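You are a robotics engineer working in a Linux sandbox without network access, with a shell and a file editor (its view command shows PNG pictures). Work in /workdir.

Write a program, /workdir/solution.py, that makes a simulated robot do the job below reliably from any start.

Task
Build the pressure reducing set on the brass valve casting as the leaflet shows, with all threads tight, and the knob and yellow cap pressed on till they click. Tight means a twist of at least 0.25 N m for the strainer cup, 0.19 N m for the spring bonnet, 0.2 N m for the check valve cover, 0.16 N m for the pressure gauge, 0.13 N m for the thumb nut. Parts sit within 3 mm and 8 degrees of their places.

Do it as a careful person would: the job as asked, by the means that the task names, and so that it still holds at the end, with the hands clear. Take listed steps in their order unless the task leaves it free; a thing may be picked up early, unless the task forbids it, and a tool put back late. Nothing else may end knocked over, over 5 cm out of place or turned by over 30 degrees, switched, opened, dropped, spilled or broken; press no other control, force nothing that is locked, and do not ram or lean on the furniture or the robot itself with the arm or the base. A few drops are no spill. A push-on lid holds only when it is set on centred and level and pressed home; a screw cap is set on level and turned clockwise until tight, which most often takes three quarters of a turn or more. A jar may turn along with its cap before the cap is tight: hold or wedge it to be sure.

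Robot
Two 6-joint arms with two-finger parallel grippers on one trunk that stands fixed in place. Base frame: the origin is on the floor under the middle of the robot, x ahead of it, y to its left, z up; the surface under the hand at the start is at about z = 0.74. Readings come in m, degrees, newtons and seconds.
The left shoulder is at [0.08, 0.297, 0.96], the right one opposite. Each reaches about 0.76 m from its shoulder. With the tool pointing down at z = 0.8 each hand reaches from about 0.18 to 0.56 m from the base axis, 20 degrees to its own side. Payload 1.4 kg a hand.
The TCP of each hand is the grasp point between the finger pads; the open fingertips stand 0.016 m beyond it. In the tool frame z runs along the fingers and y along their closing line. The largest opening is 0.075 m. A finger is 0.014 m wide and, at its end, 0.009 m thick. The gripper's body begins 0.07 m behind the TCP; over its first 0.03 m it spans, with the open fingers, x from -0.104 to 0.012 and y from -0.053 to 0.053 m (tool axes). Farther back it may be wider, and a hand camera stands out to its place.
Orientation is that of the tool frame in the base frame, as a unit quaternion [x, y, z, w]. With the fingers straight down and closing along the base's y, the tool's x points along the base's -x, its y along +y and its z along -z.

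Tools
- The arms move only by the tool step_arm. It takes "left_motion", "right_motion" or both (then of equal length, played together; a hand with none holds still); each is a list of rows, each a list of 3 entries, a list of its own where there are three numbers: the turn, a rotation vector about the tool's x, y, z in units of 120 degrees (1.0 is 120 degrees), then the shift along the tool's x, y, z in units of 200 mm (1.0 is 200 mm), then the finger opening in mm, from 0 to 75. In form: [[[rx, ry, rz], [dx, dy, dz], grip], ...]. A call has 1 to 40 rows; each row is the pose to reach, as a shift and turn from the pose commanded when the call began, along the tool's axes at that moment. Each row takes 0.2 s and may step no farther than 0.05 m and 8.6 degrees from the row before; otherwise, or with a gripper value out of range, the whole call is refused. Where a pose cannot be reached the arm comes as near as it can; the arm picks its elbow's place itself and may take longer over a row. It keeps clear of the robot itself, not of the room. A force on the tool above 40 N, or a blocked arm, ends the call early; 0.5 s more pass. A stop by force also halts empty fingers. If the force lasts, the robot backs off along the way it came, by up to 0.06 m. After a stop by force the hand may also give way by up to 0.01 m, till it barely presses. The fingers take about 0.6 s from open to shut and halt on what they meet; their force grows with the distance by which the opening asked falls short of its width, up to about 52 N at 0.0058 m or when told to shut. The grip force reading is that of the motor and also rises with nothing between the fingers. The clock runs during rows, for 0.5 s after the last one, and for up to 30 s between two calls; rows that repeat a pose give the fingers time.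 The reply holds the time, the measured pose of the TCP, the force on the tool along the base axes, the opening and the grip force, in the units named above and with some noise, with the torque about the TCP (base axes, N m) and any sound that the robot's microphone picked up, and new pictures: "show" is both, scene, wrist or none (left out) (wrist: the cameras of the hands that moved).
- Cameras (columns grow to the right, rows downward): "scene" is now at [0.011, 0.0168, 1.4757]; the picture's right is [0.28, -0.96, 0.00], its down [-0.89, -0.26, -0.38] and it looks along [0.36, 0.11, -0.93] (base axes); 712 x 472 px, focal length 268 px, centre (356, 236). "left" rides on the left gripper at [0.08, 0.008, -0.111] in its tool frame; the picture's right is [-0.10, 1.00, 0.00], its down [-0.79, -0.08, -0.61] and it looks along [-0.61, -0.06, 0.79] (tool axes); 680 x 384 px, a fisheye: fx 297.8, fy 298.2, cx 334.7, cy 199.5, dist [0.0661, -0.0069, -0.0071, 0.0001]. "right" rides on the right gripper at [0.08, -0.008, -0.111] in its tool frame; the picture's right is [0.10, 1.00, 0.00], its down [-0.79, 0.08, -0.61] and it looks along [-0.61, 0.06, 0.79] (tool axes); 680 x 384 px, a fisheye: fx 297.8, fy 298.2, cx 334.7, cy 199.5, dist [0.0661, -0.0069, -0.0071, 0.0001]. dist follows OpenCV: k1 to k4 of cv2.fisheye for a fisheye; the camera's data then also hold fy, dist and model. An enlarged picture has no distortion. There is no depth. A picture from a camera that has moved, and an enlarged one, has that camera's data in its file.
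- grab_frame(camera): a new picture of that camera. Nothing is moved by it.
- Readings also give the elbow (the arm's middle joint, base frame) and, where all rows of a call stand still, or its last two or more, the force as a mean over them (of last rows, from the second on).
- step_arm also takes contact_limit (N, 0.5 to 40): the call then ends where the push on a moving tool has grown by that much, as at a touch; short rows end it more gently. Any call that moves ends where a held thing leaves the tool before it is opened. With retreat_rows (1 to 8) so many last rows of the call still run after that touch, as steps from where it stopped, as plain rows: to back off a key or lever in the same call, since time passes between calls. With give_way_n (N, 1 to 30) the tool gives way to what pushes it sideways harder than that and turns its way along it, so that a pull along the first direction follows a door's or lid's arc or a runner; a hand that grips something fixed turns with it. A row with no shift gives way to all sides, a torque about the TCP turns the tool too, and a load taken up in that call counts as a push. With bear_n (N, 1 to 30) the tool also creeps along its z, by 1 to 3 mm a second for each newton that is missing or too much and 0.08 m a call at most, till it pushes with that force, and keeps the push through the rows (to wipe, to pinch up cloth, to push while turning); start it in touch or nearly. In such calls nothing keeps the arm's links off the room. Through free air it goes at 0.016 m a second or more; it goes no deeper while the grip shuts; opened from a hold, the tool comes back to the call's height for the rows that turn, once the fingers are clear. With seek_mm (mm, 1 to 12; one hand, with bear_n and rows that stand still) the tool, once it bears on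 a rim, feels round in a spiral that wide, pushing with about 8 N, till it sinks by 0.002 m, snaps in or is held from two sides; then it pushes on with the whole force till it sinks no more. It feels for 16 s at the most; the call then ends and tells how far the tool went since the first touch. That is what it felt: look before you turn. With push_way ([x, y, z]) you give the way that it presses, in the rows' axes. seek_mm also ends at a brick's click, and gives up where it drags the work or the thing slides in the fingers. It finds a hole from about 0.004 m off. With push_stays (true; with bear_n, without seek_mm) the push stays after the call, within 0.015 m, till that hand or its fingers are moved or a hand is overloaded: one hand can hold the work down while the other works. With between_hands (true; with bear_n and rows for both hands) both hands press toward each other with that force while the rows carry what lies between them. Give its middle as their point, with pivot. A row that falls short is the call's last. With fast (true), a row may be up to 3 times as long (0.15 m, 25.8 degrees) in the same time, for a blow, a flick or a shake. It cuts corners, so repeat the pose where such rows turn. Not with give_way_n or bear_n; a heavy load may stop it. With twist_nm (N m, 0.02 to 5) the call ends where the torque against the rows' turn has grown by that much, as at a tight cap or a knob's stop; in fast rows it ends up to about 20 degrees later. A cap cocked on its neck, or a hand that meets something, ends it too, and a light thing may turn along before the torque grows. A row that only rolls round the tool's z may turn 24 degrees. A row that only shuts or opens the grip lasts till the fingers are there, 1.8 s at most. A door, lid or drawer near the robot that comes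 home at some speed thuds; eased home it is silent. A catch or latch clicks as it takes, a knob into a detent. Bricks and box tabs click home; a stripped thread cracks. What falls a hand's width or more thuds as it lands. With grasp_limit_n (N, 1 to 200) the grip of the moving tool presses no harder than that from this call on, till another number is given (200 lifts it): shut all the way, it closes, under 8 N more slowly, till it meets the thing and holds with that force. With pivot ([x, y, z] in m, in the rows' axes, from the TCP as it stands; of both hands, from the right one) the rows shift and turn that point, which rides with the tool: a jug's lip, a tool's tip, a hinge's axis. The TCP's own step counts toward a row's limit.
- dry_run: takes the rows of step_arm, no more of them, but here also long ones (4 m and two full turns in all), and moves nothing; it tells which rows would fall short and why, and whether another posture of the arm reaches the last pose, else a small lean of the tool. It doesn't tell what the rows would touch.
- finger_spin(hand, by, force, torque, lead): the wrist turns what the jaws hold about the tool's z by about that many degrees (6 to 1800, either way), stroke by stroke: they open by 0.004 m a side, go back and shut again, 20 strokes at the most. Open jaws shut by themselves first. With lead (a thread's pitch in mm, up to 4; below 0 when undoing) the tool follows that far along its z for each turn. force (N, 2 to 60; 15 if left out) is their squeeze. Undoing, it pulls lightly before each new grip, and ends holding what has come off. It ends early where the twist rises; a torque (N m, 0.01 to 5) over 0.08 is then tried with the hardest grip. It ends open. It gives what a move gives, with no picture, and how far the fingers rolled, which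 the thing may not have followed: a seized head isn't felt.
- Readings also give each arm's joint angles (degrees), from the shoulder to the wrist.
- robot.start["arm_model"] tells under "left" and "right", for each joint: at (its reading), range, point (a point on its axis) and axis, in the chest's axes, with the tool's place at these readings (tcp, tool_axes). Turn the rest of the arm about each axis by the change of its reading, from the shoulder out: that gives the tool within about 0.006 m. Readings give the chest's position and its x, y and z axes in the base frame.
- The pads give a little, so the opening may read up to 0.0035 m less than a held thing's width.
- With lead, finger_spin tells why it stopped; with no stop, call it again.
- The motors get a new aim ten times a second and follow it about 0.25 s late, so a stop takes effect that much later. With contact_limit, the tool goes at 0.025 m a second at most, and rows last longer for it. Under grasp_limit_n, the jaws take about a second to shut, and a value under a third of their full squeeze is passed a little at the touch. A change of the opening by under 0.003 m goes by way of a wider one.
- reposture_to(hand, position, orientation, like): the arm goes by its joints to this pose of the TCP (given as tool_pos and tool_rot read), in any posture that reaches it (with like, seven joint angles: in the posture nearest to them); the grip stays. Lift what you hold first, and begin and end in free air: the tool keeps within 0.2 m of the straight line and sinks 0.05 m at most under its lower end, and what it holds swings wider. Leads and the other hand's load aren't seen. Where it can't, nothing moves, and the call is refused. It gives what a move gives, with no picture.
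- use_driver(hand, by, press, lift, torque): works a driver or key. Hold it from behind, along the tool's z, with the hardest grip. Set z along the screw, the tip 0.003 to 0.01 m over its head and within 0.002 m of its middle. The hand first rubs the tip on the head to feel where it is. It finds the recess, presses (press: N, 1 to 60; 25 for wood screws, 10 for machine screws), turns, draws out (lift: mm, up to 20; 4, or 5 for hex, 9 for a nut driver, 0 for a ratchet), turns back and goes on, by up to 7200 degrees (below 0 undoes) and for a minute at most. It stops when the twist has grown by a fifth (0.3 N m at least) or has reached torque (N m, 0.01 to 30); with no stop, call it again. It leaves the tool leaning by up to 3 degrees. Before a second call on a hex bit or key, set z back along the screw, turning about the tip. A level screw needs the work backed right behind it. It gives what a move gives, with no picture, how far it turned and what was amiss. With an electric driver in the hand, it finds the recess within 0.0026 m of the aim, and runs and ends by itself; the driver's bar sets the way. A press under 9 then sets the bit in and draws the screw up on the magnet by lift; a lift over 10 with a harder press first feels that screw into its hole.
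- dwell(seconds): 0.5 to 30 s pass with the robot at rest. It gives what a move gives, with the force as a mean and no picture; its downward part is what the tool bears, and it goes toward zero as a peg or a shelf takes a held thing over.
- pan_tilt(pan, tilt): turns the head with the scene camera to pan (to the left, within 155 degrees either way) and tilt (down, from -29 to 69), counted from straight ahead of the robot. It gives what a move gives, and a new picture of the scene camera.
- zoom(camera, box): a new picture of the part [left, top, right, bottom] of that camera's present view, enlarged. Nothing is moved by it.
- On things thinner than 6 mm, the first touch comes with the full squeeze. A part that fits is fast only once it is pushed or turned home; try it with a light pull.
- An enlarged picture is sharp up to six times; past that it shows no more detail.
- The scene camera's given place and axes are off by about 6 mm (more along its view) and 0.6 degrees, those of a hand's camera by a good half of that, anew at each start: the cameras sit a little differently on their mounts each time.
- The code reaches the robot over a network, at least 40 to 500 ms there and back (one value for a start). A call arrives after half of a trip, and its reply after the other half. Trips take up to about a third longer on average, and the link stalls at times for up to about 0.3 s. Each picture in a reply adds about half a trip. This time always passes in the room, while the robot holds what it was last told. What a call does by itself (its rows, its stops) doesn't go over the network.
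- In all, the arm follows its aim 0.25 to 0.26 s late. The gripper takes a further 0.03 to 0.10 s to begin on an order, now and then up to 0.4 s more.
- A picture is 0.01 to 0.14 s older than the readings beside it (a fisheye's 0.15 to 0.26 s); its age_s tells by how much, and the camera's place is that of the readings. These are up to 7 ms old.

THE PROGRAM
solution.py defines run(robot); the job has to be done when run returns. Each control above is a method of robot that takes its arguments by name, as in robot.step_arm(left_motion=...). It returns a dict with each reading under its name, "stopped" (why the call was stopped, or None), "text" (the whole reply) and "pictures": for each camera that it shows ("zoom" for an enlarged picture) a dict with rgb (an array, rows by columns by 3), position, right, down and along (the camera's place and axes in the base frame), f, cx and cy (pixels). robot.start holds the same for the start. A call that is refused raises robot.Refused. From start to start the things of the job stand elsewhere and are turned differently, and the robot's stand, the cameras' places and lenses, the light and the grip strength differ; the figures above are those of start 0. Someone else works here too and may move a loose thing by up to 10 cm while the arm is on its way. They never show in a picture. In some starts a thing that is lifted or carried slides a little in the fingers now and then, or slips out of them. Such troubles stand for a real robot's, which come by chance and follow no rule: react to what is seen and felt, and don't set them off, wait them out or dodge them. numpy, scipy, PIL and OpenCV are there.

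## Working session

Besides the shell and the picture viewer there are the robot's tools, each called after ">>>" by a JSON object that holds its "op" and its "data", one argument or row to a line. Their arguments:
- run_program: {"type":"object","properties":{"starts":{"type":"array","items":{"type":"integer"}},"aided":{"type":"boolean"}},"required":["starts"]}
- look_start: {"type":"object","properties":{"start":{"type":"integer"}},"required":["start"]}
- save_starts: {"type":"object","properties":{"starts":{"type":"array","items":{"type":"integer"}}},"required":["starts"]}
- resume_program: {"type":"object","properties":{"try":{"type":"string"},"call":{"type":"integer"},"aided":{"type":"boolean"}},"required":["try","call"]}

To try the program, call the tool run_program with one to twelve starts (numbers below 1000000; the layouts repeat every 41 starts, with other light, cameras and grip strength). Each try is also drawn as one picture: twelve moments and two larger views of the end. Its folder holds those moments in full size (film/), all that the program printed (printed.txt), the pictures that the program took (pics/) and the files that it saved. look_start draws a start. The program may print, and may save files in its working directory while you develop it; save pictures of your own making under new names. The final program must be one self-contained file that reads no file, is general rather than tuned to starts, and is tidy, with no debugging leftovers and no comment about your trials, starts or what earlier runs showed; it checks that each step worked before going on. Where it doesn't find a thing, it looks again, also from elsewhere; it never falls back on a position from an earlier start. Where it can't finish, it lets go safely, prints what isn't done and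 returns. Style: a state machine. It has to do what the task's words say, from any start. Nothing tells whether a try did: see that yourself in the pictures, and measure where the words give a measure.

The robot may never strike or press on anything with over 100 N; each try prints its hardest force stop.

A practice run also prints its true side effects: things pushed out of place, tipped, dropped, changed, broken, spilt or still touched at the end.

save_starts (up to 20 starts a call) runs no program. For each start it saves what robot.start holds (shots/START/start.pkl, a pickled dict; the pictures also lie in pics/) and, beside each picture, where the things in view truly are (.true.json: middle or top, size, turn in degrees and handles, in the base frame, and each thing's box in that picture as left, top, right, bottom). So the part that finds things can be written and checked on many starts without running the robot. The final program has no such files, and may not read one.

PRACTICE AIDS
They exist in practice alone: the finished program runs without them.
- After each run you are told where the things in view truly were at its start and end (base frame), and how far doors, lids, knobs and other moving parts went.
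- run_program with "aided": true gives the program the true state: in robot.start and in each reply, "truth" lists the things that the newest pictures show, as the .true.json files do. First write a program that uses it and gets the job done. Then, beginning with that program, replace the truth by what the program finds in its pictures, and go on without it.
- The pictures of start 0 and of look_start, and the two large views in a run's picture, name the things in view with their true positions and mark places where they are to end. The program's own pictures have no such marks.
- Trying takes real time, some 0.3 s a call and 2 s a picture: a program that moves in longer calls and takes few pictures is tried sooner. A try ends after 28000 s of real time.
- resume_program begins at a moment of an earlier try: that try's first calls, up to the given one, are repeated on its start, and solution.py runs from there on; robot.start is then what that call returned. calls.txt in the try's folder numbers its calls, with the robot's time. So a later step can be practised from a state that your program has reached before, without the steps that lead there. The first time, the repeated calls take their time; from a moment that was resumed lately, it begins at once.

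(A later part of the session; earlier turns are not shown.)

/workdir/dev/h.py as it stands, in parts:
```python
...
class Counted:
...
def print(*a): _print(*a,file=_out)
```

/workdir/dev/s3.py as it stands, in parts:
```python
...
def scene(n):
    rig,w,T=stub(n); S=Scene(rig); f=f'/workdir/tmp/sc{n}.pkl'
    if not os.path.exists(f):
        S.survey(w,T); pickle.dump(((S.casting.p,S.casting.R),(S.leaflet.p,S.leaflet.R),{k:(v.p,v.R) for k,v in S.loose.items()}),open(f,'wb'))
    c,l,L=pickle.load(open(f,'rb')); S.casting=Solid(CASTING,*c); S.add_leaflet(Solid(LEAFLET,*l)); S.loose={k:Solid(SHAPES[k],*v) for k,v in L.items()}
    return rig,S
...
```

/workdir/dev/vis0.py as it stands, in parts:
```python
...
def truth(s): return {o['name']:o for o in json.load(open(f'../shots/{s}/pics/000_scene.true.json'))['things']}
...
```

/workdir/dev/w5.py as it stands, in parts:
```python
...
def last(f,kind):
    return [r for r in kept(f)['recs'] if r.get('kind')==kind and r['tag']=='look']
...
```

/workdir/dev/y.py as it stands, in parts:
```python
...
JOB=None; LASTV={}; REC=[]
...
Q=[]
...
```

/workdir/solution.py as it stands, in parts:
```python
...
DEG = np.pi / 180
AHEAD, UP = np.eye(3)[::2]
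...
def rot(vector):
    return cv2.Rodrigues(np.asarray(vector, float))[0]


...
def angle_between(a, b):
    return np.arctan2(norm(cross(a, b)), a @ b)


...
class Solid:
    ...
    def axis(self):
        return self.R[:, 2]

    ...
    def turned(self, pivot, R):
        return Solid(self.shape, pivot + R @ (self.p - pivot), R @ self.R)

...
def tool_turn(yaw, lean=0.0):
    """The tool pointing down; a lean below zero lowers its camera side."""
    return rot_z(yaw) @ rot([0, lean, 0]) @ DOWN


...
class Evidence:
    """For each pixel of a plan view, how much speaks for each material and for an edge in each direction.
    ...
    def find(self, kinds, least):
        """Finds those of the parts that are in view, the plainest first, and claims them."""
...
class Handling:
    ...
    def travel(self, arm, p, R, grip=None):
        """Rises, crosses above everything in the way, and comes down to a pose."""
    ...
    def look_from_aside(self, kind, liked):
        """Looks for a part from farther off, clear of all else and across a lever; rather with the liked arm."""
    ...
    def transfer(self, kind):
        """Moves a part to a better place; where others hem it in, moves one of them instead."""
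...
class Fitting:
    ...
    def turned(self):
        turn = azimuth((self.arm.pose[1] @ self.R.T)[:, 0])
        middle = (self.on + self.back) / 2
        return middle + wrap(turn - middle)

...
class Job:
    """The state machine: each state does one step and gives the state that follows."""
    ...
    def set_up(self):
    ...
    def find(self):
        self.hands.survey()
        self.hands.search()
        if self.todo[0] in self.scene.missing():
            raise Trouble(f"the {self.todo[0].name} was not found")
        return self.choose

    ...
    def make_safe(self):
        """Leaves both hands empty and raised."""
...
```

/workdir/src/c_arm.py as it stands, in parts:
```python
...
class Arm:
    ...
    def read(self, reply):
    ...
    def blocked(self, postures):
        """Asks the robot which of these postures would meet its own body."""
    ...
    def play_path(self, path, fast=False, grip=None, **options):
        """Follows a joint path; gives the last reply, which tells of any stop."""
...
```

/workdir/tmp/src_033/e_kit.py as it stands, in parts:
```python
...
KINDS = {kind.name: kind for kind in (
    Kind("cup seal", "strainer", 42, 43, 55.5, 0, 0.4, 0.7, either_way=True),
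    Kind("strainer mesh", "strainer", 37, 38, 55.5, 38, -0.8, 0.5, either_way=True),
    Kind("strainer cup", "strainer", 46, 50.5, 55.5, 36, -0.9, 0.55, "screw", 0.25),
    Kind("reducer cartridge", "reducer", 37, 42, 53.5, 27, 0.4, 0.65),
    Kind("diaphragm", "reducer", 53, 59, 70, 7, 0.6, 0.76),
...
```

```bash
cd /workdir && cat src/k_hands.py
```

```text
# ---------------------------------------------------------------- taking and putting down

class Handling:
    """Carries parts about the bench; the part in a hand is kept in that hand's tool frame."""

    def __init__(self, rig, scene):
        self.rig, self.scene, self.right = rig, scene, rig.arms["right"]
        self.arm = self.kind = self.held = self.taken = None
        self.width, self.lie, self.spurned = 0.0, 0, []

    # ---- moving

    def carried(self):
        return self.held.carried(*self.arm.pose)

    def holds(self, arm):
        return self.held is not None and arm is self.arm

    def bulk(self, arm):
        cloud = gripper_cloud(0, int(max(arm.width, arm.grip) / 5 + 1) * 5)[::3]
        return np.r_[cloud, self.held.skin(4 * MM)[0]] if self.holds(arm) else cloud

    def travel(self, arm, p, R, grip=None):
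        """Rises, crosses above everything in the way, and comes down to a pose."""
        terrain, cloud, (start_p, start_R) = self.scene.terrain(), self.bulk(arm), arm.pose
        raised = min(start_p[2], p[2])

        def over(point, turn, z):
            return arm.solve_near(above(point, turn, max(z - point[2], 0)), turn)

        for _ in range(8):
            level = raised
            first, last = over(start_p, start_R, level), over(p, R, level)
            crossing = np.linspace(first, last, int(np.abs(last - first).max() / (6 * DEG)) + 2)
            points, turns = map(np.array, zip(*[arm.model.pose(q, arm.play) for q in crossing]))
            need = terrain.overlap(placed(cloud, points, turns), 16 * MM)
            if need.max() < 0:
                break
            raised = np.max((np.maximum(points[:, 2], level) + need)[need >= 0]) + 4 * MM
        path = [over(start_p, start_R, z) for z in np.arange(start_p[2], level, 0.025)[1:]]
        path += [first, last] if level > start_p[2] else [last]
        self.follow(arm, path, fast=not self.holds(arm), grip=grip)
        if level > p[2]:
            self.follow(arm, [over(p, R, z) for z in np.linspace(level, p[2], int((level - p[2]) / 0.03) + 2)[1:]])

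    def follow(self, arm, path, **options):
        """Follows a path through free air."""
        reply = arm.play_path(path, **options)
        if "left the tool" in (reply["stopped"] or ""):
            arm.rest()
            self.check_hold(arm)
            reply = arm.play_path(path[np.argmin(norm(np.array(path) - arm.q)):], **options)
        self.check_hold(arm)
        if reply["stopped"]:
            raise Trouble(f"the {arm.hand} arm was stopped: {reply['stopped']}")
        if np.abs(arm.q - path[-1]).max() > 9 * DEG:
            raise Trouble(f"the {arm.hand} arm fell short")

    def lost(self):
        return self.held is not None and self.arm.width < 4

    def check_hold(self, arm):
        if arm is self.arm and self.lost():
            self.held = None
            raise Trouble(f"the {self.kind.name} slipped out of the fingers")

    def shift(self, arm, p, R, step=0.02):
        self.follow(arm, arm.line(p, R, step))

    def rise(self, arm, by):
        p, R = arm.pose
        self.follow(arm, [arm.solve_near(above(p, R, z), R) for z in np.linspace(0, by, int(by / 0.012) + 3)[1:]])

    def retire(self, hand):
        arm = self.rig.arms[hand]
        if norm(arm.pose[0] - HOME[hand]) > 0.03:
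            self.travel(arm, HOME[hand], tool_turn(0))

    def make_way(self, hand, point):
        """Sends the other arm home if it is near where this hand is going."""
        other = "left" if hand == "right" else "right"
        there = self.rig.arms[other].pose[0]
        if norm((there - point)[:2]) < 0.36 or there[1] * SIDE[other] < 0.15:
            self.retire(other)

    def go_to(self, stance, height, grip=None):
        """Travels to above a stance; it stays spurned if that fails."""
        self.make_way(stance.arm.hand, stance.p)
        self.spurned.append(stance)
        self.travel(stance.arm, above(stance.p, stance.R, height), stance.R, grip)
        self.spurned.pop()

    def reachable(self, stances):
        """Those of the stances that the arm reaches, clear of the robot's own body, and that have not failed."""
        shunned = [(stance, 0.03, 14 * DEG) for stance in self.spurned]
        for stance in stances:
            arm, p, R = stance.arm, stance.p, stance.R
            if any(other.arm is arm and norm(p - other.p) < shift and norm(rotvec(R @ other.R.T)) < turn
                   for other, shift, turn in shunned):
                continue
            near = p[0] < NEAR_BODY
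            try:
                postures = [arm.solve_near(above(p, R, z) - AHEAD * 3 * MM, R)
                            for z in (np.linspace(0.13, 0, 11) if near else [0.07])]
                postures += [arm.solve(above(p, R, z), R) for z in (0.01, 0)]
            except Trouble:
                continue
            if near:
                self.make_way(arm.hand, p)
            if near and arm.blocked(postures).any():
                shunned.append((stance, 0.012, 5 * DEG))
            else:
                yield stance

    # ---- looking

    def survey(self):
        """Looks over the bench with the head, and with the hands for any part that the head does not see."""
        for hand in SIDE:
            self.retire(hand)
        self.scene.survey(*self.rig.head_views())

    def search(self):
        """Looks for the missing parts with the hands' cameras, first where the robot hides the bench."""
        board = self.scene.board
        for x, y in itertools.product(np.arange(-0.15, 0.31, 0.15), np.arange(0.25, -0.6, -0.16)):
            if not self.scene.missing():
                break
            self.scene.ruled_out.clear()
            point = at_height(board.to_world([x, y, 0]), BOARD_Z)
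            hand = "left" if point[1] > 0 else "right"
            arm, R = self.rig.arms[hand], tool_turn(90 * DEG * SIDE[hand] * np.sign(abs(point[1]) - 0.3))
            self.make_way(hand, point)
            self.travel(arm, np.array([np.clip(point[0], 0.3, 0.45), point[1], 0.93]), R, grip=OPEN)
            self.scene.look_round(arm, point)

    def look_from_aside(self, kind, liked):
        """Looks for a part from farther off, clear of all else and across a lever; rather with the liked arm."""
        part, terrain, options = self.scene.loose[kind.name], self.scene.terrain(kind.name), []
        target = part.middle + UP * 5 * MM

        def crowding(arm, p, R):
            yield terrain.crowding(placed(gripper_cloud(0, 75), p - UP * 0.02, R)), Stance(arm, p, R, 0, OPEN)

        for arm, pitch, distance in itertools.product(self.rig.arms.values(), (0, 20, -20, -35), (0.12, 0.17)):
            R = np.array([tool_turn(yaw * DEG, pitch * DEG) for yaw in range(0, 360, 15)])
            p = target - R[:, :, 2] * distance
            costs = strain(arm, p, R) + abs(pitch) / 20 + 20 * distance + 3 * (arm is not liked)
            costs += 12 * blocked_view(terrain, arm, p, R, target)
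            if not kind.round:
                sight = part.local(p + R @ arm.mount_p) - part.local(target)
                costs += 20 * np.maximum(0.65 - np.abs(sight[:, 1]) / norm(sight), 0)
            options += [(cost, partial(crowding, arm, *pose)) for cost, *pose in zip(costs, p, R)]
        stance = next(self.reachable(best_first(options)), None)
        if stance:
            self.go_to(stance, 0, grip=OPEN)
        found = stance and self.scene.look_at(stance.arm, kind)
        if not found:
            self.scene.ruled_out.append(self.scene.loose.pop(kind.name))
            raise Trouble(f"the {kind.name} is not where it was seen")
        return found

    def look_at_held(self):
        """Finds how the part lies in the fingers; tells how well the picture bears that out."""
        arm, (p, R) = self.arm, self.arm.pose
        taken, fingers, fits = self.taken.carried(p, R), fingers_at(p, R, arm.width), []
        view = self.rig.hand_zoom(arm.hand, taken.middle, taken.size + 10 * MM)
        for slide, tilt in ((0, 0), (3, 0), (6, 0), (0, 8), (0, -8), (3, 16), (3, -16), (10, 0)):
            guess = self.taken.carried(p + R[:, 2] * slide * MM, R @ rot([0, tilt * DEG, 0]))
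            fits.append(refine(guess, [view], np.array([2, 0.3, 1.5]) * MM, [0.01, 0.06, 0.01],
                               (3, 2, 1, 0.6, 0.4), fingers, R))
            if len(fits) > 2 and max(share for _, share in fits) > max(0.5, 0.8 * self.kind.plain):
                break
        part, share = max(fits, key=lambda fit: fit[1] + 0.09 * (fit is fits[0]))
        sight, sunk = part.middle - view.p, (part.middle - taken.middle) @ R[:, 2]
        drift = sight / (sight @ R[:, 2]) * np.clip(sunk, -2 * MM, 1.5 * MM)
        self.held = Solid(part.shape, part.p - drift, part.R).relative(p, R)
        return share

    # ---- planning

    def final_grasp(self, kind):
        """A grasp by which the right hand can fit the part, if there is one as it stands."""
        part = self.scene.loose[kind.name]
        if part.axis[2] < np.cos(6 * DEG):
            return None
        search = GraspSearch(kind, part, self.scene.terrain(kind.name))
        return next(self.reachable(search.for_fitting(self.right, Site(self.scene, kind).best_hold())), None)

    def plan_transfer(self, kind, terrain):
        """A grasp that leaves the part better to take: more upright, freer or nearer.

        Gives the grasp and the lie in which the part is then to rest, or None.
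        """
        part = self.scene.loose[kind.name]
        search, spots = GraspSearch(kind, part, terrain), self.scene.free_spots(terrain)
        for lie in range(np.argmin([abs(tilt - angle_between(part.axis, UP)) for tilt, _ in kind.lies]) + 1):
            grasps, hopeless = search.for_turning(self.rig.arms.values(), lie), set()
            for grasp in self.reachable(g for g in grasps if (g.arm, g.lean) not in hopeless):
                held = part.relative(grasp.p, grasp.R)
                if next(best_first(places(kind, grasp.arm, held, grasp.width, lie, terrain, spots)), None):
                    return grasp, lie
                hopeless.add((grasp.arm, grasp.lean))
        return None

    def best_place(self):
        """Where to put down the part in the hand, so that it is good to take from there."""
        kind, terrain, hold = self.kind, self.scene.terrain(), Site(self.scene, self.kind).best_hold()

        def afterwards(p, R):
            return 0 if kind.round else np.minimum(strain(self.right, p - R @ hold.R.T @ hold.p, R @ hold.R.T), 10)

        def next_cost(place):
            part = self.scene.settled(kind, self.held.carried(place.p, place.R), self.lie)
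            search, arms = GraspSearch(kind, part, terrain), self.rig.arms.values()
            ways = [search.for_turning(arms, lie) for lie in range(self.lie)] or [search.for_fitting(self.right, hold)]
            return min([30] + [grasp.cost for way in ways for grasp in itertools.islice(way, 1)])

        options = best_first(places(kind, self.arm, self.held, self.width, self.lie, terrain,
                                    self.scene.free_spots(terrain), afterwards))
        rated = []
        for place in itertools.islice(options, 60):
            if len(rated) > 8 and place.cost + (8 if self.lie else 1) > min(rated, key=lambda pair: pair[0])[0]:
                break
            rated.append((place.cost + next_cost(place), place))
        return next(self.reachable(itertools.chain(best_first(rated, 99), options)), None)

    # ---- doing

    def pick(self, kind, grasp):
        """Takes a part; gives False where it lies so otherwise than thought that a new plan is needed."""
        arm, part = grasp.arm, self.scene.loose[kind.name]
        height = self.clearance(part, grasp.p) + 22 * MM
        self.go_to(grasp, height, grasp.opening)
        found = self.scene.look_at(arm, kind)
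        if not found:
            found = self.look_from_aside(kind, arm)
            self.go_to(grasp, height, grasp.opening)
            self.rig.hand_view(arm.hand)
        if kind.round:
            found = Solid(found.shape, found.p, rot_between(part.axis, found.axis) @ part.R)
        if norm(found.middle - part.middle) > 7 * MM or norm(rotvec(found.R @ part.R.T)) > 12 * DEG:
            return False
        p, R = found.at(part.local(grasp.p)), found.R @ part.R.T @ grasp.R
        self.spurned.append(grasp)
        self.close_on(kind, found, Stance(arm, p, R, grasp.width, grasp.opening))
        self.spurned.pop()
        del self.scene.loose[kind.name]
        self.follow(arm, [arm.solve_near(above(p, R, z), R) for z in (0.008, 0.018, 0.03)])
        return True

    @staticmethod
    def clearance(part, p):
        """How far the hand must rise from a point for its fingertips to clear a part."""
        return max(part.skin(3 * MM)[0][:, 2].max() + FINGERTIP - p[2], 0)

    def close_on(self, kind, part, grasp):
        """Comes down from just above a part and grips it; a thin one a little deeper."""
        arm, R, height = grasp.arm, grasp.R, self.clearance(part, grasp.p)
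        p = grasp.p - UP * 1.5 * MM * (kind.height < 5 * MM)
        arm.creep(arm.solve_near(above(p, R, height + 6 * MM), R))
        if height > 8 * MM:
            self.shift(arm, above(p, R, 6 * MM), R, 0.012)
        arm.approach(above(p, R, 2.5 * MM), R, (1, 1, 2.5))
        arm.approach(p, R, (2, 2, 1.5))
        if norm(arm.pose[0] - p) > 5 * MM:
            raise Trouble(f"the fingers did not get down to the {kind.name}")
        arm.relax()
        arm.stay(grip=0)
        if not -4.5 < arm.width - grasp.width < 3:
            arm.stay(grip=max(grasp.opening, arm.width + 6))
            raise Trouble(f"the fingers did not close on the {kind.name} as they should")
        self.arm, self.kind, self.width, self.lie = arm, kind, grasp.width, 0
        held = part.relative(*arm.pose)
        held.p[1] -= held.at(part.local(p))[1]
        if abs(held.axis[1]) < 0.7:
            held = held.turned(held.middle, rot_between(held.axis, unit(held.axis * [1, 0, 1])))
        self.held = self.taken = held

    def pivoted(self):
        """Whether a part held aslant is seen to have turned in the fingers."""
        was = self.held
        if abs(was.axis[0]) > 0.17 and self.look_at_held() > 0.4 and angle_between(was.axis, self.held.axis) > 6 * DEG:
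            return True
        self.held = was
        return False

    def put_down(self):
        arm, kind = self.arm, self.kind
        for again in (False, True):
            place = self.best_place()
            if not place:
                raise Trouble(f"no place was found for the {kind.name}")
            self.go_to(place, 0.025)
            self.rig.hand_view(arm.hand)
            if again or not self.pivoted():
                break
        self.shift(arm, place.p + UP * 5 * MM, place.R)
        arm.move(place.p - UP * 5 * MM, place.R, step=0.004, contact_limit=5)
        self.check_hold(arm)
        part = self.carried()
        self.scene.loose[kind.name] = self.scene.settled(kind, part, self.lie)
        self.scene.used.append(self.scene.loose[kind.name].middle)
        self.release(place.opening, part.skin(3 * MM)[0][:, 2].max())

    def release(self, opening, top):
        """Opens the fingers, but not so far that they wedge, and lifts them clear of a height."""
        self.arm.stay(2, grip=opening)
        if self.arm.width < opening - 2.5:
            self.arm.stay(grip=max(self.arm.width - 2, self.width + 1))
        self.held = None
        self.rise(self.arm, max(top + FINGERTIP - self.arm.pose[0][2], 0) + 0.02)

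    def hemming(self, kind):
        """The loose parts that stand where the gripper would take this one if it lay alone."""
        scene = self.scene
        others = {name: part for name, part in scene.loose.items() if name != kind.name}
        plan = self.plan_transfer(kind, Terrain(scene.floor, [scene.casting, *scene.built()]))
        if plan:
            cloud = placed(gripper_cloud(plan[0].width, plan[0].opening), plan[0].p, plan[0].R)
            for name in sorted(others, key=lambda name: others[name].distance(cloud).min()):
                if Terrain(np.float32(0), [others[name]]).overlap(cloud, 6 * MM) > 0:
                    yield KINDS[name]

    def transfer(self, kind):
        """Moves a part to a better place; where others hem it in, moves one of them instead."""
        for moved in itertools.chain([kind], self.hemming(kind)):
            plan = self.plan_transfer(moved, self.scene.terrain(moved.name))
            if plan:
                if self.pick(moved, plan[0]):
                    self.lie = plan[1]
                    self.put_down()
                return
        self.spurned.clear()
        if self.scene.casting.distance(self.look_from_aside(kind, self.right).skin(3 * MM)[0]).min() < 15 * MM:
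            self.push_casting(self.scene.loose[kind.name])
        raise Trouble(f"no way was found to take the {kind.name} as it lay")

    # ---- moving the casting

    def drag(self, arm, R, shift):
        """Moves the tool level by so much against the casting's friction."""
        start, pull = arm.pose[0], np.zeros(3)
        for _ in range(32):
            gap = (start + shift - arm.pose[0]) * [1, 1, 0]
            if gap @ unit(shift) < 3 * MM or norm(pull) > norm(shift) + 0.05:
                break
            pull += unit(gap) * min(0.7 * norm(gap), 0.012)
            if arm.play_path([arm.solve_near(start + pull, R)])["stopped"]:
                break
        arm.relax()
        self.scene.casting_slid(arm.pose[0] - start)

    def slide_casting(self, shift):
        """Takes the bare casting by one of its bosses and slides it over the mat."""
        arm, scene, casting, terrain, options = self.right, self.scene, self.scene.casting, self.scene.terrain(), []

        def crowding(p, R, width):
            cloud = placed(gripper_cloud(width + 14, width + 14), p, R)
            yield terrain.crowding(cloud), Stance(arm, p, R, width, width + 14)

        for (name, width), lean in itertools.product(BOSSES.items(), (0, 20, -20, -35)):
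            R = casting.R @ np.array([tool_turn(yaw * DEG, lean * DEG) for yaw in range(0, 360, 10)])
            p = casting.at([PORTS[name] * MM, 0, 38 * MM]) - R[:, :, 2] * FINGERTIP
            costs = strain(arm, p, R) + strain(arm, p + shift, R) + 12 * np.abs(R[:, :, 1] @ casting.R[:, 0])
            costs += abs(lean) / 10 + abs(PORTS[name]) * (0.02 + 0.08 * abs(unit(shift) @ casting.R[:, 1]))
            options += [(cost, partial(crowding, *pose, width)) for cost, *pose in zip(costs, p, R)]
        grasp = next(self.reachable(best_first(options)), None)
        if not grasp:
            raise Trouble("no way was found to take the casting")
        self.go_to(grasp, 0.055, grasp.opening)
        scene.look_at_casting(arm, self.rig.hand_view("right")[0], grasp.p, [])
        self.shift(arm, scene.casting.at(casting.local(grasp.p)), grasp.R, 0.012)
        arm.stay(grip=0)
        self.drag(arm, grasp.R, shift)
        arm.stay(2, grip=grasp.opening + 6)
        self.rise(arm, 0.06)

    def push_casting(self, part):
        """Pushes the casting away from a part that lies against it, with the shut fingers."""
        casting, terrain, options = self.scene.casting, self.scene.terrain(), []
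        along, side, _ = casting.local(part.middle)
        way = -np.sign(side) * casting.R[:, 1]

        def crowding(arm, p, R):
            cloud = placed(gripper_cloud(0, 0), p + np.outer([-0.005, 0.005], way), R).reshape(-1, 3)
            yield terrain.crowding(cloud), Stance(arm, p, R, 0, 0)

        stations = np.arange(-0.15, 0.151, 0.01)
        for arm, station, pitch in itertools.product(self.rig.arms.values(), stations, (0, 20, -20)):
            R = np.array([tool_turn(yaw * DEG, pitch * DEG) for yaw in range(0, 360, 15)])
            p = casting.at([station, np.sign(side) * 0.036, 0.014]) - R[:, :, 2] * FINGERTIP
            costs = strain(arm, p, R) + strain(arm, p + 0.06 * way, R) + abs(station - along) / 0.01 + abs(pitch) / 20
            options += [(cost, partial(crowding, arm, *pose)) for cost, *pose in zip(costs, p, R)]
        stance = next(self.reachable(best_first(options, 20)), None)
        if stance:
            self.go_to(stance, 0.09, grip=0)
            self.rig.hand_view(stance.arm.hand)
            self.shift(stance.arm, stance.p, stance.R, 0.012)
            self.drag(stance.arm, stance.R, 0.04 * way)
            self.shift(stance.arm, stance.arm.pose[0] - 8 * MM * way, stance.R)
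            self.rise(stance.arm, 0.1)
```

```bash
cd /workdir && cat src/j_scene.py; sed -n 285,315p src/i_find.py
```

```text
# ---------------------------------------------------------------- where things are

PLAN_STEP = 0.7 * MM
NEAR_BODY = 0.33
YAW_STEP = 5 * DEG


class Scene:
    """What is known of the things on the bench.

    Which side of the lever is up shows only in a look across it, so that is kept in mind while it lies as expected.
    """

    def __init__(self, rig):
        self.rig, self.board, grid = rig, rig.board, rig.mat.grid
        frame = self.board.centre, rot_z(self.board.yaw)
        self.sockets = {name: part.carried(*frame) for name, part in SOCKETS.items()}
        self.loose = dict(self.sockets)
        self.pegs = [peg.carried(*frame) for peg in PEGS]
        self.fitted, self.reserved, self.ruled_out, self.used = [], [], [], []
        self.casting = self.leaflet = None
        self.side_known = True
        sideways = in_strips(self.board.to_local, grid)[..., 1]
        outside = in_strips(self.board.outside, grid)
        self.floor = np.where((sideways < WORK_AREA[1]) | (sideways > WORK_AREA[2]), TABLE_Z + 0.09,
                              np.where(outside < 0, BOARD_Z, TABLE_Z)).astype(np.float32)
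        self.floor[in_strips(BODY.distance, grid) < 0] = BODY.shape.corners[:, 2].max()
        on_mat = cv2.morphologyEx((rig.mat.weight > 0).astype(np.uint8), cv2.MORPH_CLOSE, np.ones((9, 9))) > 0
        self.flat = (outside < -3 * MM) | ((outside > 3 * MM) & on_mat & (in_strips(self.board.in_work_area, grid) > 0))

    def built(self, names=None):
        """The fitted parts, or those named, in their places on the casting."""
        return [KINDS[name].seated.carried(self.casting.p, self.casting.R) for name in self.fitted
                if names is None or name in names]

    def assembled(self):
        return Solid(assembly(*self.fitted), self.casting.p, self.casting.R)

    def casting_slid(self, shift):
        self.casting = Solid(CASTING, self.casting.p + at_height(shift, 0), self.casting.R)

    def solids(self, without=None):
        pegs = self.pegs
        if without in self.loose and KINDS[without].round:
            pegs = [peg for peg in pegs if norm((peg.middle - self.loose[without].p)[:2]) > 4 * MM]
        return [self.casting, *self.built(), *pegs, *[p for name, p in self.loose.items() if name != without]]

    def terrain(self, without=None):
        return Terrain(self.floor, self.solids(without))

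    def missing(self):
        return [kind for name, kind in KINDS.items() if name not in self.loose and name not in self.fitted]

    def socketed(self, name, part, eye):
        """A part as it was seen; one that is upright at its own rest lies on that, not on the board."""
        if name not in self.sockets or part.axis[2] < 0.99:
            return part
        sight, socket = eye - part.middle, self.sockets[name]
        raised = Solid(part.shape, part.p + sight / sight[2] * (socket.p[2] - part.p[2]), part.R)
        return raised if norm(raised.middle - socket.middle) < 15 * MM else part

    # ---- looking with the head

    def survey(self, wide, tiles):
        """Finds everything anew: first what is still where it was; after a false sighting, only what is plain."""
        middle = self.board.centre[1]
        evidence = Evidence(plan_view(wide, tiles, np.array([0.19, middle - 0.65, 0]),
                                      np.array([0.80, middle + 0.34, 0]), TABLE_Z, PLAN_STEP), self.board)
        if not self.leaflet:
            self.add_leaflet(evidence.find_leaflet())
        if self.leaflet:
            evidence.claim(self.leaflet)
        evidence.blank(in_strips(self.board.to_local, evidence.ground)[..., 0] > 0.33)
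        fits = [evidence.follow(self.assembled(), 24)] if self.casting else []
        if not fits or fits[0].quality < 0.3:
            fits.append(evidence.find_casting(assembly(*self.fitted)))
        seen = max(fits, key=lambda seen: seen.score)
        if seen.quality < 0.15:
            raise Trouble("the casting was not found")
        near = [tile for tile in tiles if tile.shows(tile.project(seen.solid.skin(6 * MM)[0])).any()]
        found = refine(seen.solid, near, [0.003, 0.003, 0], [0, 0, 0.02], (3, 2, 1, 0.6))[0]
        self.casting = Solid(CASTING, found.p, found.R)
        evidence.claim(found)
        for name, part in list(self.loose.items()):
            seen = evidence.confirm(part)
            if seen.quality > 0.25 or seen.shown < 0.4:
                evidence.claim(part)
            else:
                del self.loose[name]
        for solid in self.pegs + self.ruled_out:
            evidence.claim(solid)
        self.add_found(evidence, 0.55 if self.ruled_out else 0.22)

    def add_found(self, evidence, least):
        for name, seen in evidence.find(self.missing(), least).items():
            self.loose[name] = self.socketed(name, seen.solid, evidence.view.p)
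            self.side_known &= KINDS[name].round

    def add_leaflet(self, leaflet):
        if leaflet:
            self.leaflet, local = leaflet, in_strips(leaflet.local, self.rig.mat.grid)
            under = (local[..., 0] > -4 * MM) & (np.abs(local[..., 1]) < 0.218)
            self.floor[under] = TABLE_Z + np.clip(2.2 * local[under, 0] + 0.015, 0, 0.275)

    # ---- looking with a hand

    def evidence(self, arm, wide, view, point, span, known):
        """What a hand's pictures show round a point, less the robot and the known things."""
        evidence = Evidence(plan_view(wide, [view], point - span, point + span, point[2], PLAN_STEP), self.board)
        robot = [*fingers_at(*arm.pose, arm.width), Solid(PALM, *arm.pose), BODY]
        for solid in robot + [solid for solid in known if solid and norm(solid.middle - point) < solid.size + 2 * span]:
            evidence.claim(solid)
        return evidence

    def look_at(self, arm, kind):
        """Finds a loose part exactly, with the hand above where it is thought to be; None if it is not seen."""
        part, known = self.loose[kind.name], self.solids(kind.name)
        wide = self.rig.hand_view(arm.hand)[0]
        view = self.rig.hand_zoom(arm.hand, part.middle, part.size + 12 * MM)
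        edges = part.edges(view.p, 2 * MM)[0]
        before = [solid for solid in known if solid.hides(edges, view.p).mean() > 0.06]
        evidence = self.evidence(arm, wide, view, part.middle, 0.14, [self.leaflet, *before])
        seen = evidence.confirm(part, 6)
        on_peg = kind.name in SOCKETS and part.axis[2] > 0.99 and part.p[2] > BOARD_Z + 4 * MM
        if seen.quality < 0.25 or not on_peg:
            other = evidence.search(kind, evidence.view.project(seen.solid.middle), 8)
            seen = other if other.score > seen.score + 0.1 * abs(seen.score) else seen
        if seen.quality < 0.2 and seen.outline < 0.35:
            for solid in known:
                evidence.claim(solid)
            seen = evidence.find([kind], 0.35).get(kind.name, seen if seen.quality > 0.12 else None)
        if not seen or seen.shown < 0.35:
            return None
        level, fits = kind.round and abs(seen.solid.axis[2]) > 0.999, []
        ends = list(evidence.either_end(kind, seen))
        if not kind.round:
            self.side_known &= seen.solid.R[:, 0] @ part.R[:, 0] > 0.8
            ends = [max(ends, key=lambda end: end[0].solid.axis @ part.axis)] if self.side_known else ends
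        for end, trust in ends:
            solid, share = refine(self.socketed(kind.name, end.solid, view.p), [view], [0.003, 0.003, 0.0002],
                                  0 if level else [0.02, 0.02, 0.05], (2, 1.5, 1, 0.6),
                                  fingers_at(*arm.pose, arm.width) + before)
            fits.append((trust * end.score * share, solid))
        self.loose[kind.name] = max(fits, key=lambda fit: fit[0])[1]
        return self.loose[kind.name]

    def look_round(self, arm, point):
        """Looks for the missing parts near a point."""
        wide = self.rig.hand_view(arm.hand)[0]
        view = self.rig.hand_zoom(arm.hand, point, 0.1)
        self.add_found(self.evidence(arm, wide, view, point, 0.13, [self.leaflet, *self.solids()]), 0.4)

    def look_at_casting(self, arm, wide, point, others):
        """Finds the casting exactly, with the hand above a point of it; gives the picture."""
        view = self.rig.hand_zoom(arm.hand, point, 0.07)
        others = others + fingers_at(*arm.pose, arm.width)

        def fit(casting):
            built = [KINDS[name].seated.carried(casting.p, casting.R) for name in self.fitted]
            return refine(casting, [view], [0.003, 0.003, 0.0002], [0, 0, 0.02], (3, 2, 1, 0.6, 0.4), others + built)

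        casting, share = fit(self.casting)
        if share < 0.45:
            found = self.evidence(arm, wide, view, point, 0.2, others).follow(self.assembled(), 18).solid
            casting, share = max(fit(Solid(CASTING, found.p, found.R)), (casting, share), key=lambda pair: pair[1])
            was = 0
            while was + 0.03 < share < 0.55:
                starts = [casting.turned(point + casting.R[:, 0] * along, rot_z(turn * DEG))
                          for along in (-0.06, 0.06) for turn in (-2.5, 2.5)]
                was = share
                casting, share = max(*map(fit, starts), (casting, share), key=lambda pair: pair[1])
        if share < 0.22:
            raise Trouble("the casting is not where it was seen")
        self.casting = casting
        return view

    # ---- room on the bench

    def free_spots(self, terrain):
        """For each hand, the best places to put a part down: (cost, point)."""
        taken = terrain.things + Terrain(self.floor, self.reserved).things > 0
        level, free = (cv2.distanceTransform(mask.astype(np.uint8), cv2.DIST_L2, 3)[::8, ::8].ravel() * MM
                       for mask in (self.flat, ~grow(taken, 3) & (self.floor < BOARD_Z + MM)))
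        points = np.c_[self.rig.mat.grid[::8, ::8, :2].reshape(-1, 2), self.floor[::8, ::8].ravel()]
        cost = (np.interp(level, [0.012, 0.025, 0.04], [30, 3, 0]) + np.interp(free, [0.025, 0.045, 0.08], [30, 3, 0])
                + np.interp(points[:, 0], [0.2, 0.3, 0.4], [6, 2, 0]))
        cost += sum(4.0 * (norm(points - point) < 0.035) for point in self.used)
        reach = {hand: norm((points - base_of(hand))[:, :2]) for hand in SIDE}
        cost += np.interp(reach["right"], [0.44, 0.48, 0.52], [0, 2, 12])
        spots = {}
        for hand in SIDE:
            total = cost + np.interp(reach[hand], [0.2, 0.26, 0.43, 0.48, 0.53], [30, 0, 0, 2, 30])
            spots[hand] = []
            while len(spots[hand]) < 8 and total.min() < 25:
                best = points[total.argmin()]
                spots[hand].append((total.min(), best))
                total = np.where(norm(points - best) < 0.035, np.inf, total)
        return spots

    def settled(self, kind, part, lie):
        """Where a part that is let go comes to rest, in this one of its lies."""
        tilt = kind.lies[lie][0]
        R = rot_between(part.axis, np.cos(tilt) * UP + np.sin(tilt) * heading(azimuth(part.axis))) @ part.R
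        rested = Solid(kind.shape, part.middle - R @ part.local(part.middle), R)
        rested.p[2] += self.floor[cells_of(rested.middle)] - rested.skin(1.5 * MM)[0][:, 2].min()
        return rested

    def in_the_way(self, shift, margin=0.012):
        """The loose parts on the mat that the casting would come near if it slid this far."""
        skins = {name: part.skin(4 * MM)[0] for name, part in self.loose.items()
                 if norm(part.middle - self.casting.middle) < 0.22 + norm(shift)}
        return [name for name, skin in skins.items() if skin[:, 2].min() < BOARD_Z - 4 * MM
                and self.casting.distance(skin - np.outer([0.3, 0.55, 0.8, 1.1], shift)[:, None]).min() < margin]

    def casting_shift(self):
        """How the casting is to slide so that the right hand works well at all its ports; None if it need not."""
        ports = self.casting.at(np.outer(list(PORTS.values()), [MM, 0, 0]))
        skin, bench = self.casting.skin(6 * MM)[0] + UP * MM, Terrain(self.floor, [])
        feet, lever = skin[skin[:, 2] < TABLE_Z + 2 * MM], KINDS["stop lever"]
        turns = [(self.casting.R @ rot_z(np.pi) @ hold.R.T, hold.p) for _, hold in fitting_holds(lever, [0])]

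        def awkward(shift):
            reach = norm((ports + shift - base_of("right"))[:, :2])
            stem = self.casting.at([lever.port, 0, lever.mouth]) + shift
            return (np.max(np.interp(reach, [0.2, 0.25, 0.46, 0.49, 0.6], [6, 0, 0, 2, 35])
                           + np.interp((ports + shift)[:, 0], [0.22, 0.31], [7, 0]))
                    + min(20, *[strain(self.rig.arms["right"], stem - R @ p, R) for R, p in turns]))

        best, least = None, awkward(np.zeros(3)) - 2
        for way, length in itertools.product(range(0, 360, 15), np.arange(0.025, 0.24, 0.01)):
            shift = heading(way * DEG) * length
            cost = awkward(shift) + length / 0.04
            if (cost < least and self.board.in_work_area(feet + shift).all()
                    and all(bench.overlap(skin + shift * share, margin) < 0
                            for share, margin in ((1, 6 * MM), (0.7, 3 * MM), (0.4, 1.5 * MM)))):
                cost += 1.5 * len(self.in_the_way(shift))
                best, least = (shift, cost) if cost < least else (best, least)
        return best


class Site:
    """A part's place on the casting, and the room that the right hand has there."""

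    def __init__(self, scene, kind):
        self.scene, self.kind, self.arm = scene, kind, scene.rig.arms["right"]
        stack = [name for name in scene.fitted if KINDS[name].port == kind.port and name != kind.name]
        self.top = max([kind.mouth] + [KINDS[name].seat + KINDS[name].height for name in stack])
        pieces = [piece for piece, local in zip(scene.casting.pieces(), CASTING.pieces)
                  if abs(local.middle[0] - kind.port) > 4 * MM or local.size > 0.1]
        built = scene.built([name for name in KINDS if KINDS[name].port != kind.port])
        loose = [part for name, part in scene.loose.items() if name != kind.name]
        self.around = Terrain(scene.floor, pieces + built + loose)

    def at(self, z):
        return self.scene.casting.at([self.kind.port, 0, z])

    def part(self, z):
        """The part in its place with its foot at this height; a lever points away from the other ports."""
        return Solid(self.kind.shape, self.at(z), self.scene.casting.R @ rot_z(np.pi))

    def turn_for(self, held, yaw):
        """The tool's turn that stands the held part upright, and a lever along the casting."""
        R = tool_turn(yaw)
        R = rot_between(R @ held.axis, UP) @ R
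        if self.kind.round:
            return R
        return rot_z(azimuth(self.part(0).R[:, 0]) - azimuth(R @ held.R[:, 0])) @ R

    def best_hold(self):
        holds, width = fitting_holds(self.kind), fitting_width(self.kind)
        return min(holds, key=lambda option: self.kind.round or option[0] + self.plan(option[1], width)[0])[1]

    def room(self, p, R, width):
        """The cost of the tool's poses, for want of reach or room."""
        room, cloud = strain(self.arm, p, R), gripper_cloud(round(width), round(width) + 8)
        for k in np.flatnonzero(np.isfinite(room)):
            reached = room[k] < 1 or self.arm.reaches(p[k], R[k], DEG)
            room[k] += self.around.crowding(placed(cloud, p[k], R[k])) if reached else np.inf
        if self.at(0)[0] < NEAR_BODY + 0.03 and np.isfinite(room).any():
            q = inverse("right", p, R) - self.arm.model.x[:6]
            order = np.flatnonzero(np.isfinite(room))
            order = order[np.argsort(q[order, 5])]
            room[order[np.repeat(grow(self.arm.blocked(q[order[::2]])[None], 3)[0], 2)[:len(order)]]] = np.inf
        return room

    def plan(self, held, width):
        """Gives the cost and yaw of the best stance, and how far the tool can turn from there, on and back."""
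        kind, arm = self.kind, self.arm
        yaws = np.arange(-np.pi, np.pi, YAW_STEP) if kind.round else np.zeros(1)
        R = np.array([self.turn_for(held, yaw) for yaw in yaws])
        p = self.at(kind.seat if kind.fix else kind.start) - R @ held.p
        room = self.room(p, R, width)
        cost = room + np.minimum(strain(arm, p + UP * (self.top - kind.start + 0.01), R), 8)
        cost += 3 * blocked_view(self.around, arm, p + UP * 0.03, R, self.at(kind.mouth + 4 * MM))
        free = room < max(4.5, room.min() + 2)
        back, on = (np.array([np.argmin(np.r_[free[(k + way * np.arange(1, 46)) % len(yaws)], False])
                              for k in range(len(yaws))]) for way in (1, -1))
        if kind.fix == "screw":
            cost += np.where(back + on < 5, np.inf, 40 / (back + on + 1) + 3 * np.exp(-on / 12))
        best = cost.argmin()
        return cost[best], yaws[best], -on[best] * YAW_STEP, back[best] * YAW_STEP
        if not kind.round:
            return level
        pixel, poor = self.view.project(level.solid.middle), level.quality < 0.3 and level.colour > 0.3
        propped = poor or abs(self.board.outside(level.solid.middle)) < kind.diameter / 2 + 8 * MM
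        starts = [(level.solid.R, pixel)] + self.sweep(shape, tipped(np.radians([20, 40]) if propped else []), pixel,
                                                       reach if poor else 6, 1 + poor)
        leaning = max((self.climb(shape, R, where, True) for R, where in starts), key=lambda seen: seen.score)
        plain = leaning.score - level.score > abs(level.score) * (0.06 if propped else 0.25)
        return leaning if plain and angle_between(leaning.solid.axis, level.solid.axis) > 8 * DEG else level

    def either_end(self, kind, seen):
        """A sighting, and the part turned over if that fits nearly as well; each with its trust."""
        yield seen, 1.0
        if not kind.either_way and (seen.score > 0 or not kind.round):
            other = self.climb(kind.shape, seen.solid.R @ rot([np.pi, 0, 0]), self.view.project(seen.solid.middle))
            if other.score > 0.8 * seen.score or not kind.round:
                yield other, 1 + 0.06 * other.solid.axis[2]

    def proposals(self, kind, tried):
        """The places not yet tried that hold most of a part's colours."""
        shares = np.bincount(kind.colours, minlength=len(PALETTE)) / len(kind.colours)
        size = int(1.5 * ball_of(kind.shape)[1] / MM * self.per_mm / 2) | 1
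        vote, layers = 0, self.layers[::2, ::2]
        for k in np.flatnonzero(shares > 0.1):
            layer = np.clip(layers[..., k] / np.float32(self.SCALE) + 0.9, 0, 1.5) * layers[..., MAT]
            vote = vote + np.minimum(cv2.blur(layer, (size, size)), 1.5 * shares[k])
        sharp = cv2.blur((layers[..., len(PALETTE):].max(-1) > self.SCALE / 2).astype(np.float32), (size, size))
        vote = blur(vote * np.minimum(sharp / 0.1, 1), 1 + size / 8)
        peaks = (vote > 0.06) & (vote >= cv2.dilate(vote, np.ones((size, size), np.uint8)))
        for pixel in np.argwhere(peaks)[np.argsort(-vote[peaks])][:, ::-1] * 2.0:
            if all(norm(pixel - other) > size / 2 for other in tried):
```

```bash
cd /workdir && cat > dev/t_lever.py <<'EOF'

_ee=Evidence.either_end
def either_end(self,kind,seen):
    ends=list(_ee(self,kind,seen))
    if not kind.round: Q.insert(0,'ends '+' '.join(f'{angle_between(e.solid.axis,UP)/DEG:.0f}:{e.score*t:.1f}' for e,t in ends)+f' known {JOB.scene.side_known}')
    return ends
Evidence.either_end=either_end
def run(robot):
    global JOB
    robot=Counted(robot); J=JOB=Job(robot); robot.rig=JOB.rig
    J.set_up(); S,H=J.scene,J.hands; kind=KINDS['stop lever']; J.todo=[kind]
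    S.missing=lambda:[k for k in J.todo if k.name not in S.loose]
    arm=H.right
    H.travel(arm,np.array([0.42,-0.2,0.95]),tool_turn(0))
    q=arm.q.copy(); q[5]=-115*DEG; arm.play_path([q]); 
    qs=np.array([np.r_[q[:5],a*DEG] for a in range(40,111,10)])
    print('DRY',arm.blocked(qs),robot.last['text'][:300])
    def tilt(): return round(angle_between(S.loose[kind.name].axis,UP)/DEG) if kind.name in S.loose else None, robot.truth.get(kind.name,{}).get('tilt')
    def safely(f,*a):
        try: return f(*a)
        except (Trouble,robot.Refused) as e:
            print('!!',e); 
            try: J.make_safe(); J.find()
            except (Trouble,robot.Refused) as e: print('!!!',e)
    def ready():
        if not S.side_known:
            H.look_from_aside(kind,H.right); S.side_known=True; print('SIDE',tilt())
        if S.loose[kind.name].axis[2]>0.99: return True
        H.transfer(kind)
    def side():
        S.side_known=False; H.look_from_aside(kind,H.right); S.side_known=True; print('SIDE',tilt())
    safely(side)
    safely(H.transfer,kind); safely(side)
    print('FLIP on purpose')
    p=S.loose[kind.name]; S.loose[kind.name]=p.turned(p.middle,rot(p.R[:,0]*np.pi))
    for k in range(6):
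        if safely(ready): break
        print('  state',tilt(),S.side_known)
    print('NOW',tilt(),f't {robot.t:.0f}'); safely(side)
    for k in range(8):
        if safely(ready): break
        print('  state',tilt(),S.side_known)
    safely(side)
    print('END',tilt(),f't {robot.t:.0f}')
EOF
python3 build.py dev/h.py dev/y.py dev/t_lever.py && python3 -c "import ast;ast.parse(open('solution.py').read())" && grep -n "def turned" -A6 src/*.py | head -20; grep -n "def play_path" -A25 src/c_arm.py; grep -n "stop lever" -A3 src/e_kit.py | head -40
```

```text
src/d_shapes.py:193:    def turned(self, pivot, R):
src/d_shapes.py-194-        return Solid(self.shape, pivot + R @ (self.p - pivot), R @ self.R)
src/d_shapes.py-195-
src/d_shapes.py-196-    def relative(self, p, R):
src/d_shapes.py-197-        return Solid(self.shape, R.T @ (self.p - p), R.T @ self.R)
src/d_shapes.py-198-
src/d_shapes.py-199-    def distance(self, points):
--
src/l_fit.py:152:    def turned(self):
src/l_fit.py-153-        turn = azimuth((self.arm.pose[1] @ self.R.T)[:, 0])
src/l_fit.py-154-        middle = (self.on + self.back) / 2
src/l_fit.py-155-        return middle + wrap(turn - middle)
src/l_fit.py-156-
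src/l_fit.py-157-    def stroke(self, last, z, step=7.5 * DEG, **options):
src/l_fit.py-158-        """Turns the tool about the port; gives the clockwise turn made and whether it was stopped."""
275:    def play_path(self, path, fast=False, grip=None, **options):
276-        """Follows a joint path; gives the last reply, which tells of any stop."""
277-        if self.aim is None:
278-            self.relax()
279-        reach = 2.2 if fast else 1.0
280-        rows = self.split(self.lead(path), 0.046 * reach, 8.2 * DEG * reach)
281-        self.grip = self.grip if grip is None else grip
282-        if fast:
283-            rows.append(rows[-1])
284-            options["fast"] = True
285-        for first in range(0, len(rows), 40):
286-            reply = self.send(rows[first:first + 40], **options)
287-            if self.aim is None:
288-                break
289-        return reply
290-
291-    def line(self, p, R, step):
292-        """The joint path of a straight move."""
293-        p0, R0 = self.pose
294-        turn = rotvec(R @ R0.T)
295-        count = int(max(1, np.ceil(norm(p - p0) / step), np.ceil(norm(turn) / (7 * DEG))))
296-        return [self.solve(p0 + (p - p0) * k / count, rot(turn * k / count) @ R0) for k in range(1, count + 1)]
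297-
298-    def move(self, p, R, step=0.03, **options):
299-        return self.play_path(self.line(p, R, step), **options)
300-
38:    "stop lever": Group(Block((-8.9, -7.4, 0), (-4.85, 7.4, 8), STEEL), Block((4.85, -7.4, 0), (8.9, 7.4, 8), STEEL),
39-                        Block((-4.85, -7.4, 0), (4.85, -3.5, 8), STEEL), Block((-4.85, 3.5, 0), (4.85, 7.4, 8), STEEL),
40-                        Block((8.9, -7.4, 4.5), (24, 7.4, 8), STEEL), Block((24, -8.3, 2), (55.5, 8.3, 11.5), RED)),
41-}
--
129:    Kind("stop lever", "stem", 48, 49, 65.6, 1, -0.2, 0.6),
130-    Kind("thumb nut", "stem", 56, 62, 65.6, 6, -0.3, 0.6, "screw", 0.13, pitch=1.0))}
131-
132-
--
149:    ("fibre washer", (-38, -70, 10)), ("stop lever", (-102, 20, 6)))}
150-LEAFLET = Hull([(x, y, z) for x, z in ((-4, 0), (-4, 6), (120, 275), (170, 275), (170, 0)) for y in (-218, 218)])
151-BODY = Solid(Hull(list(itertools.product((-100, 160), (-450, 450), (735, 860)))))
```

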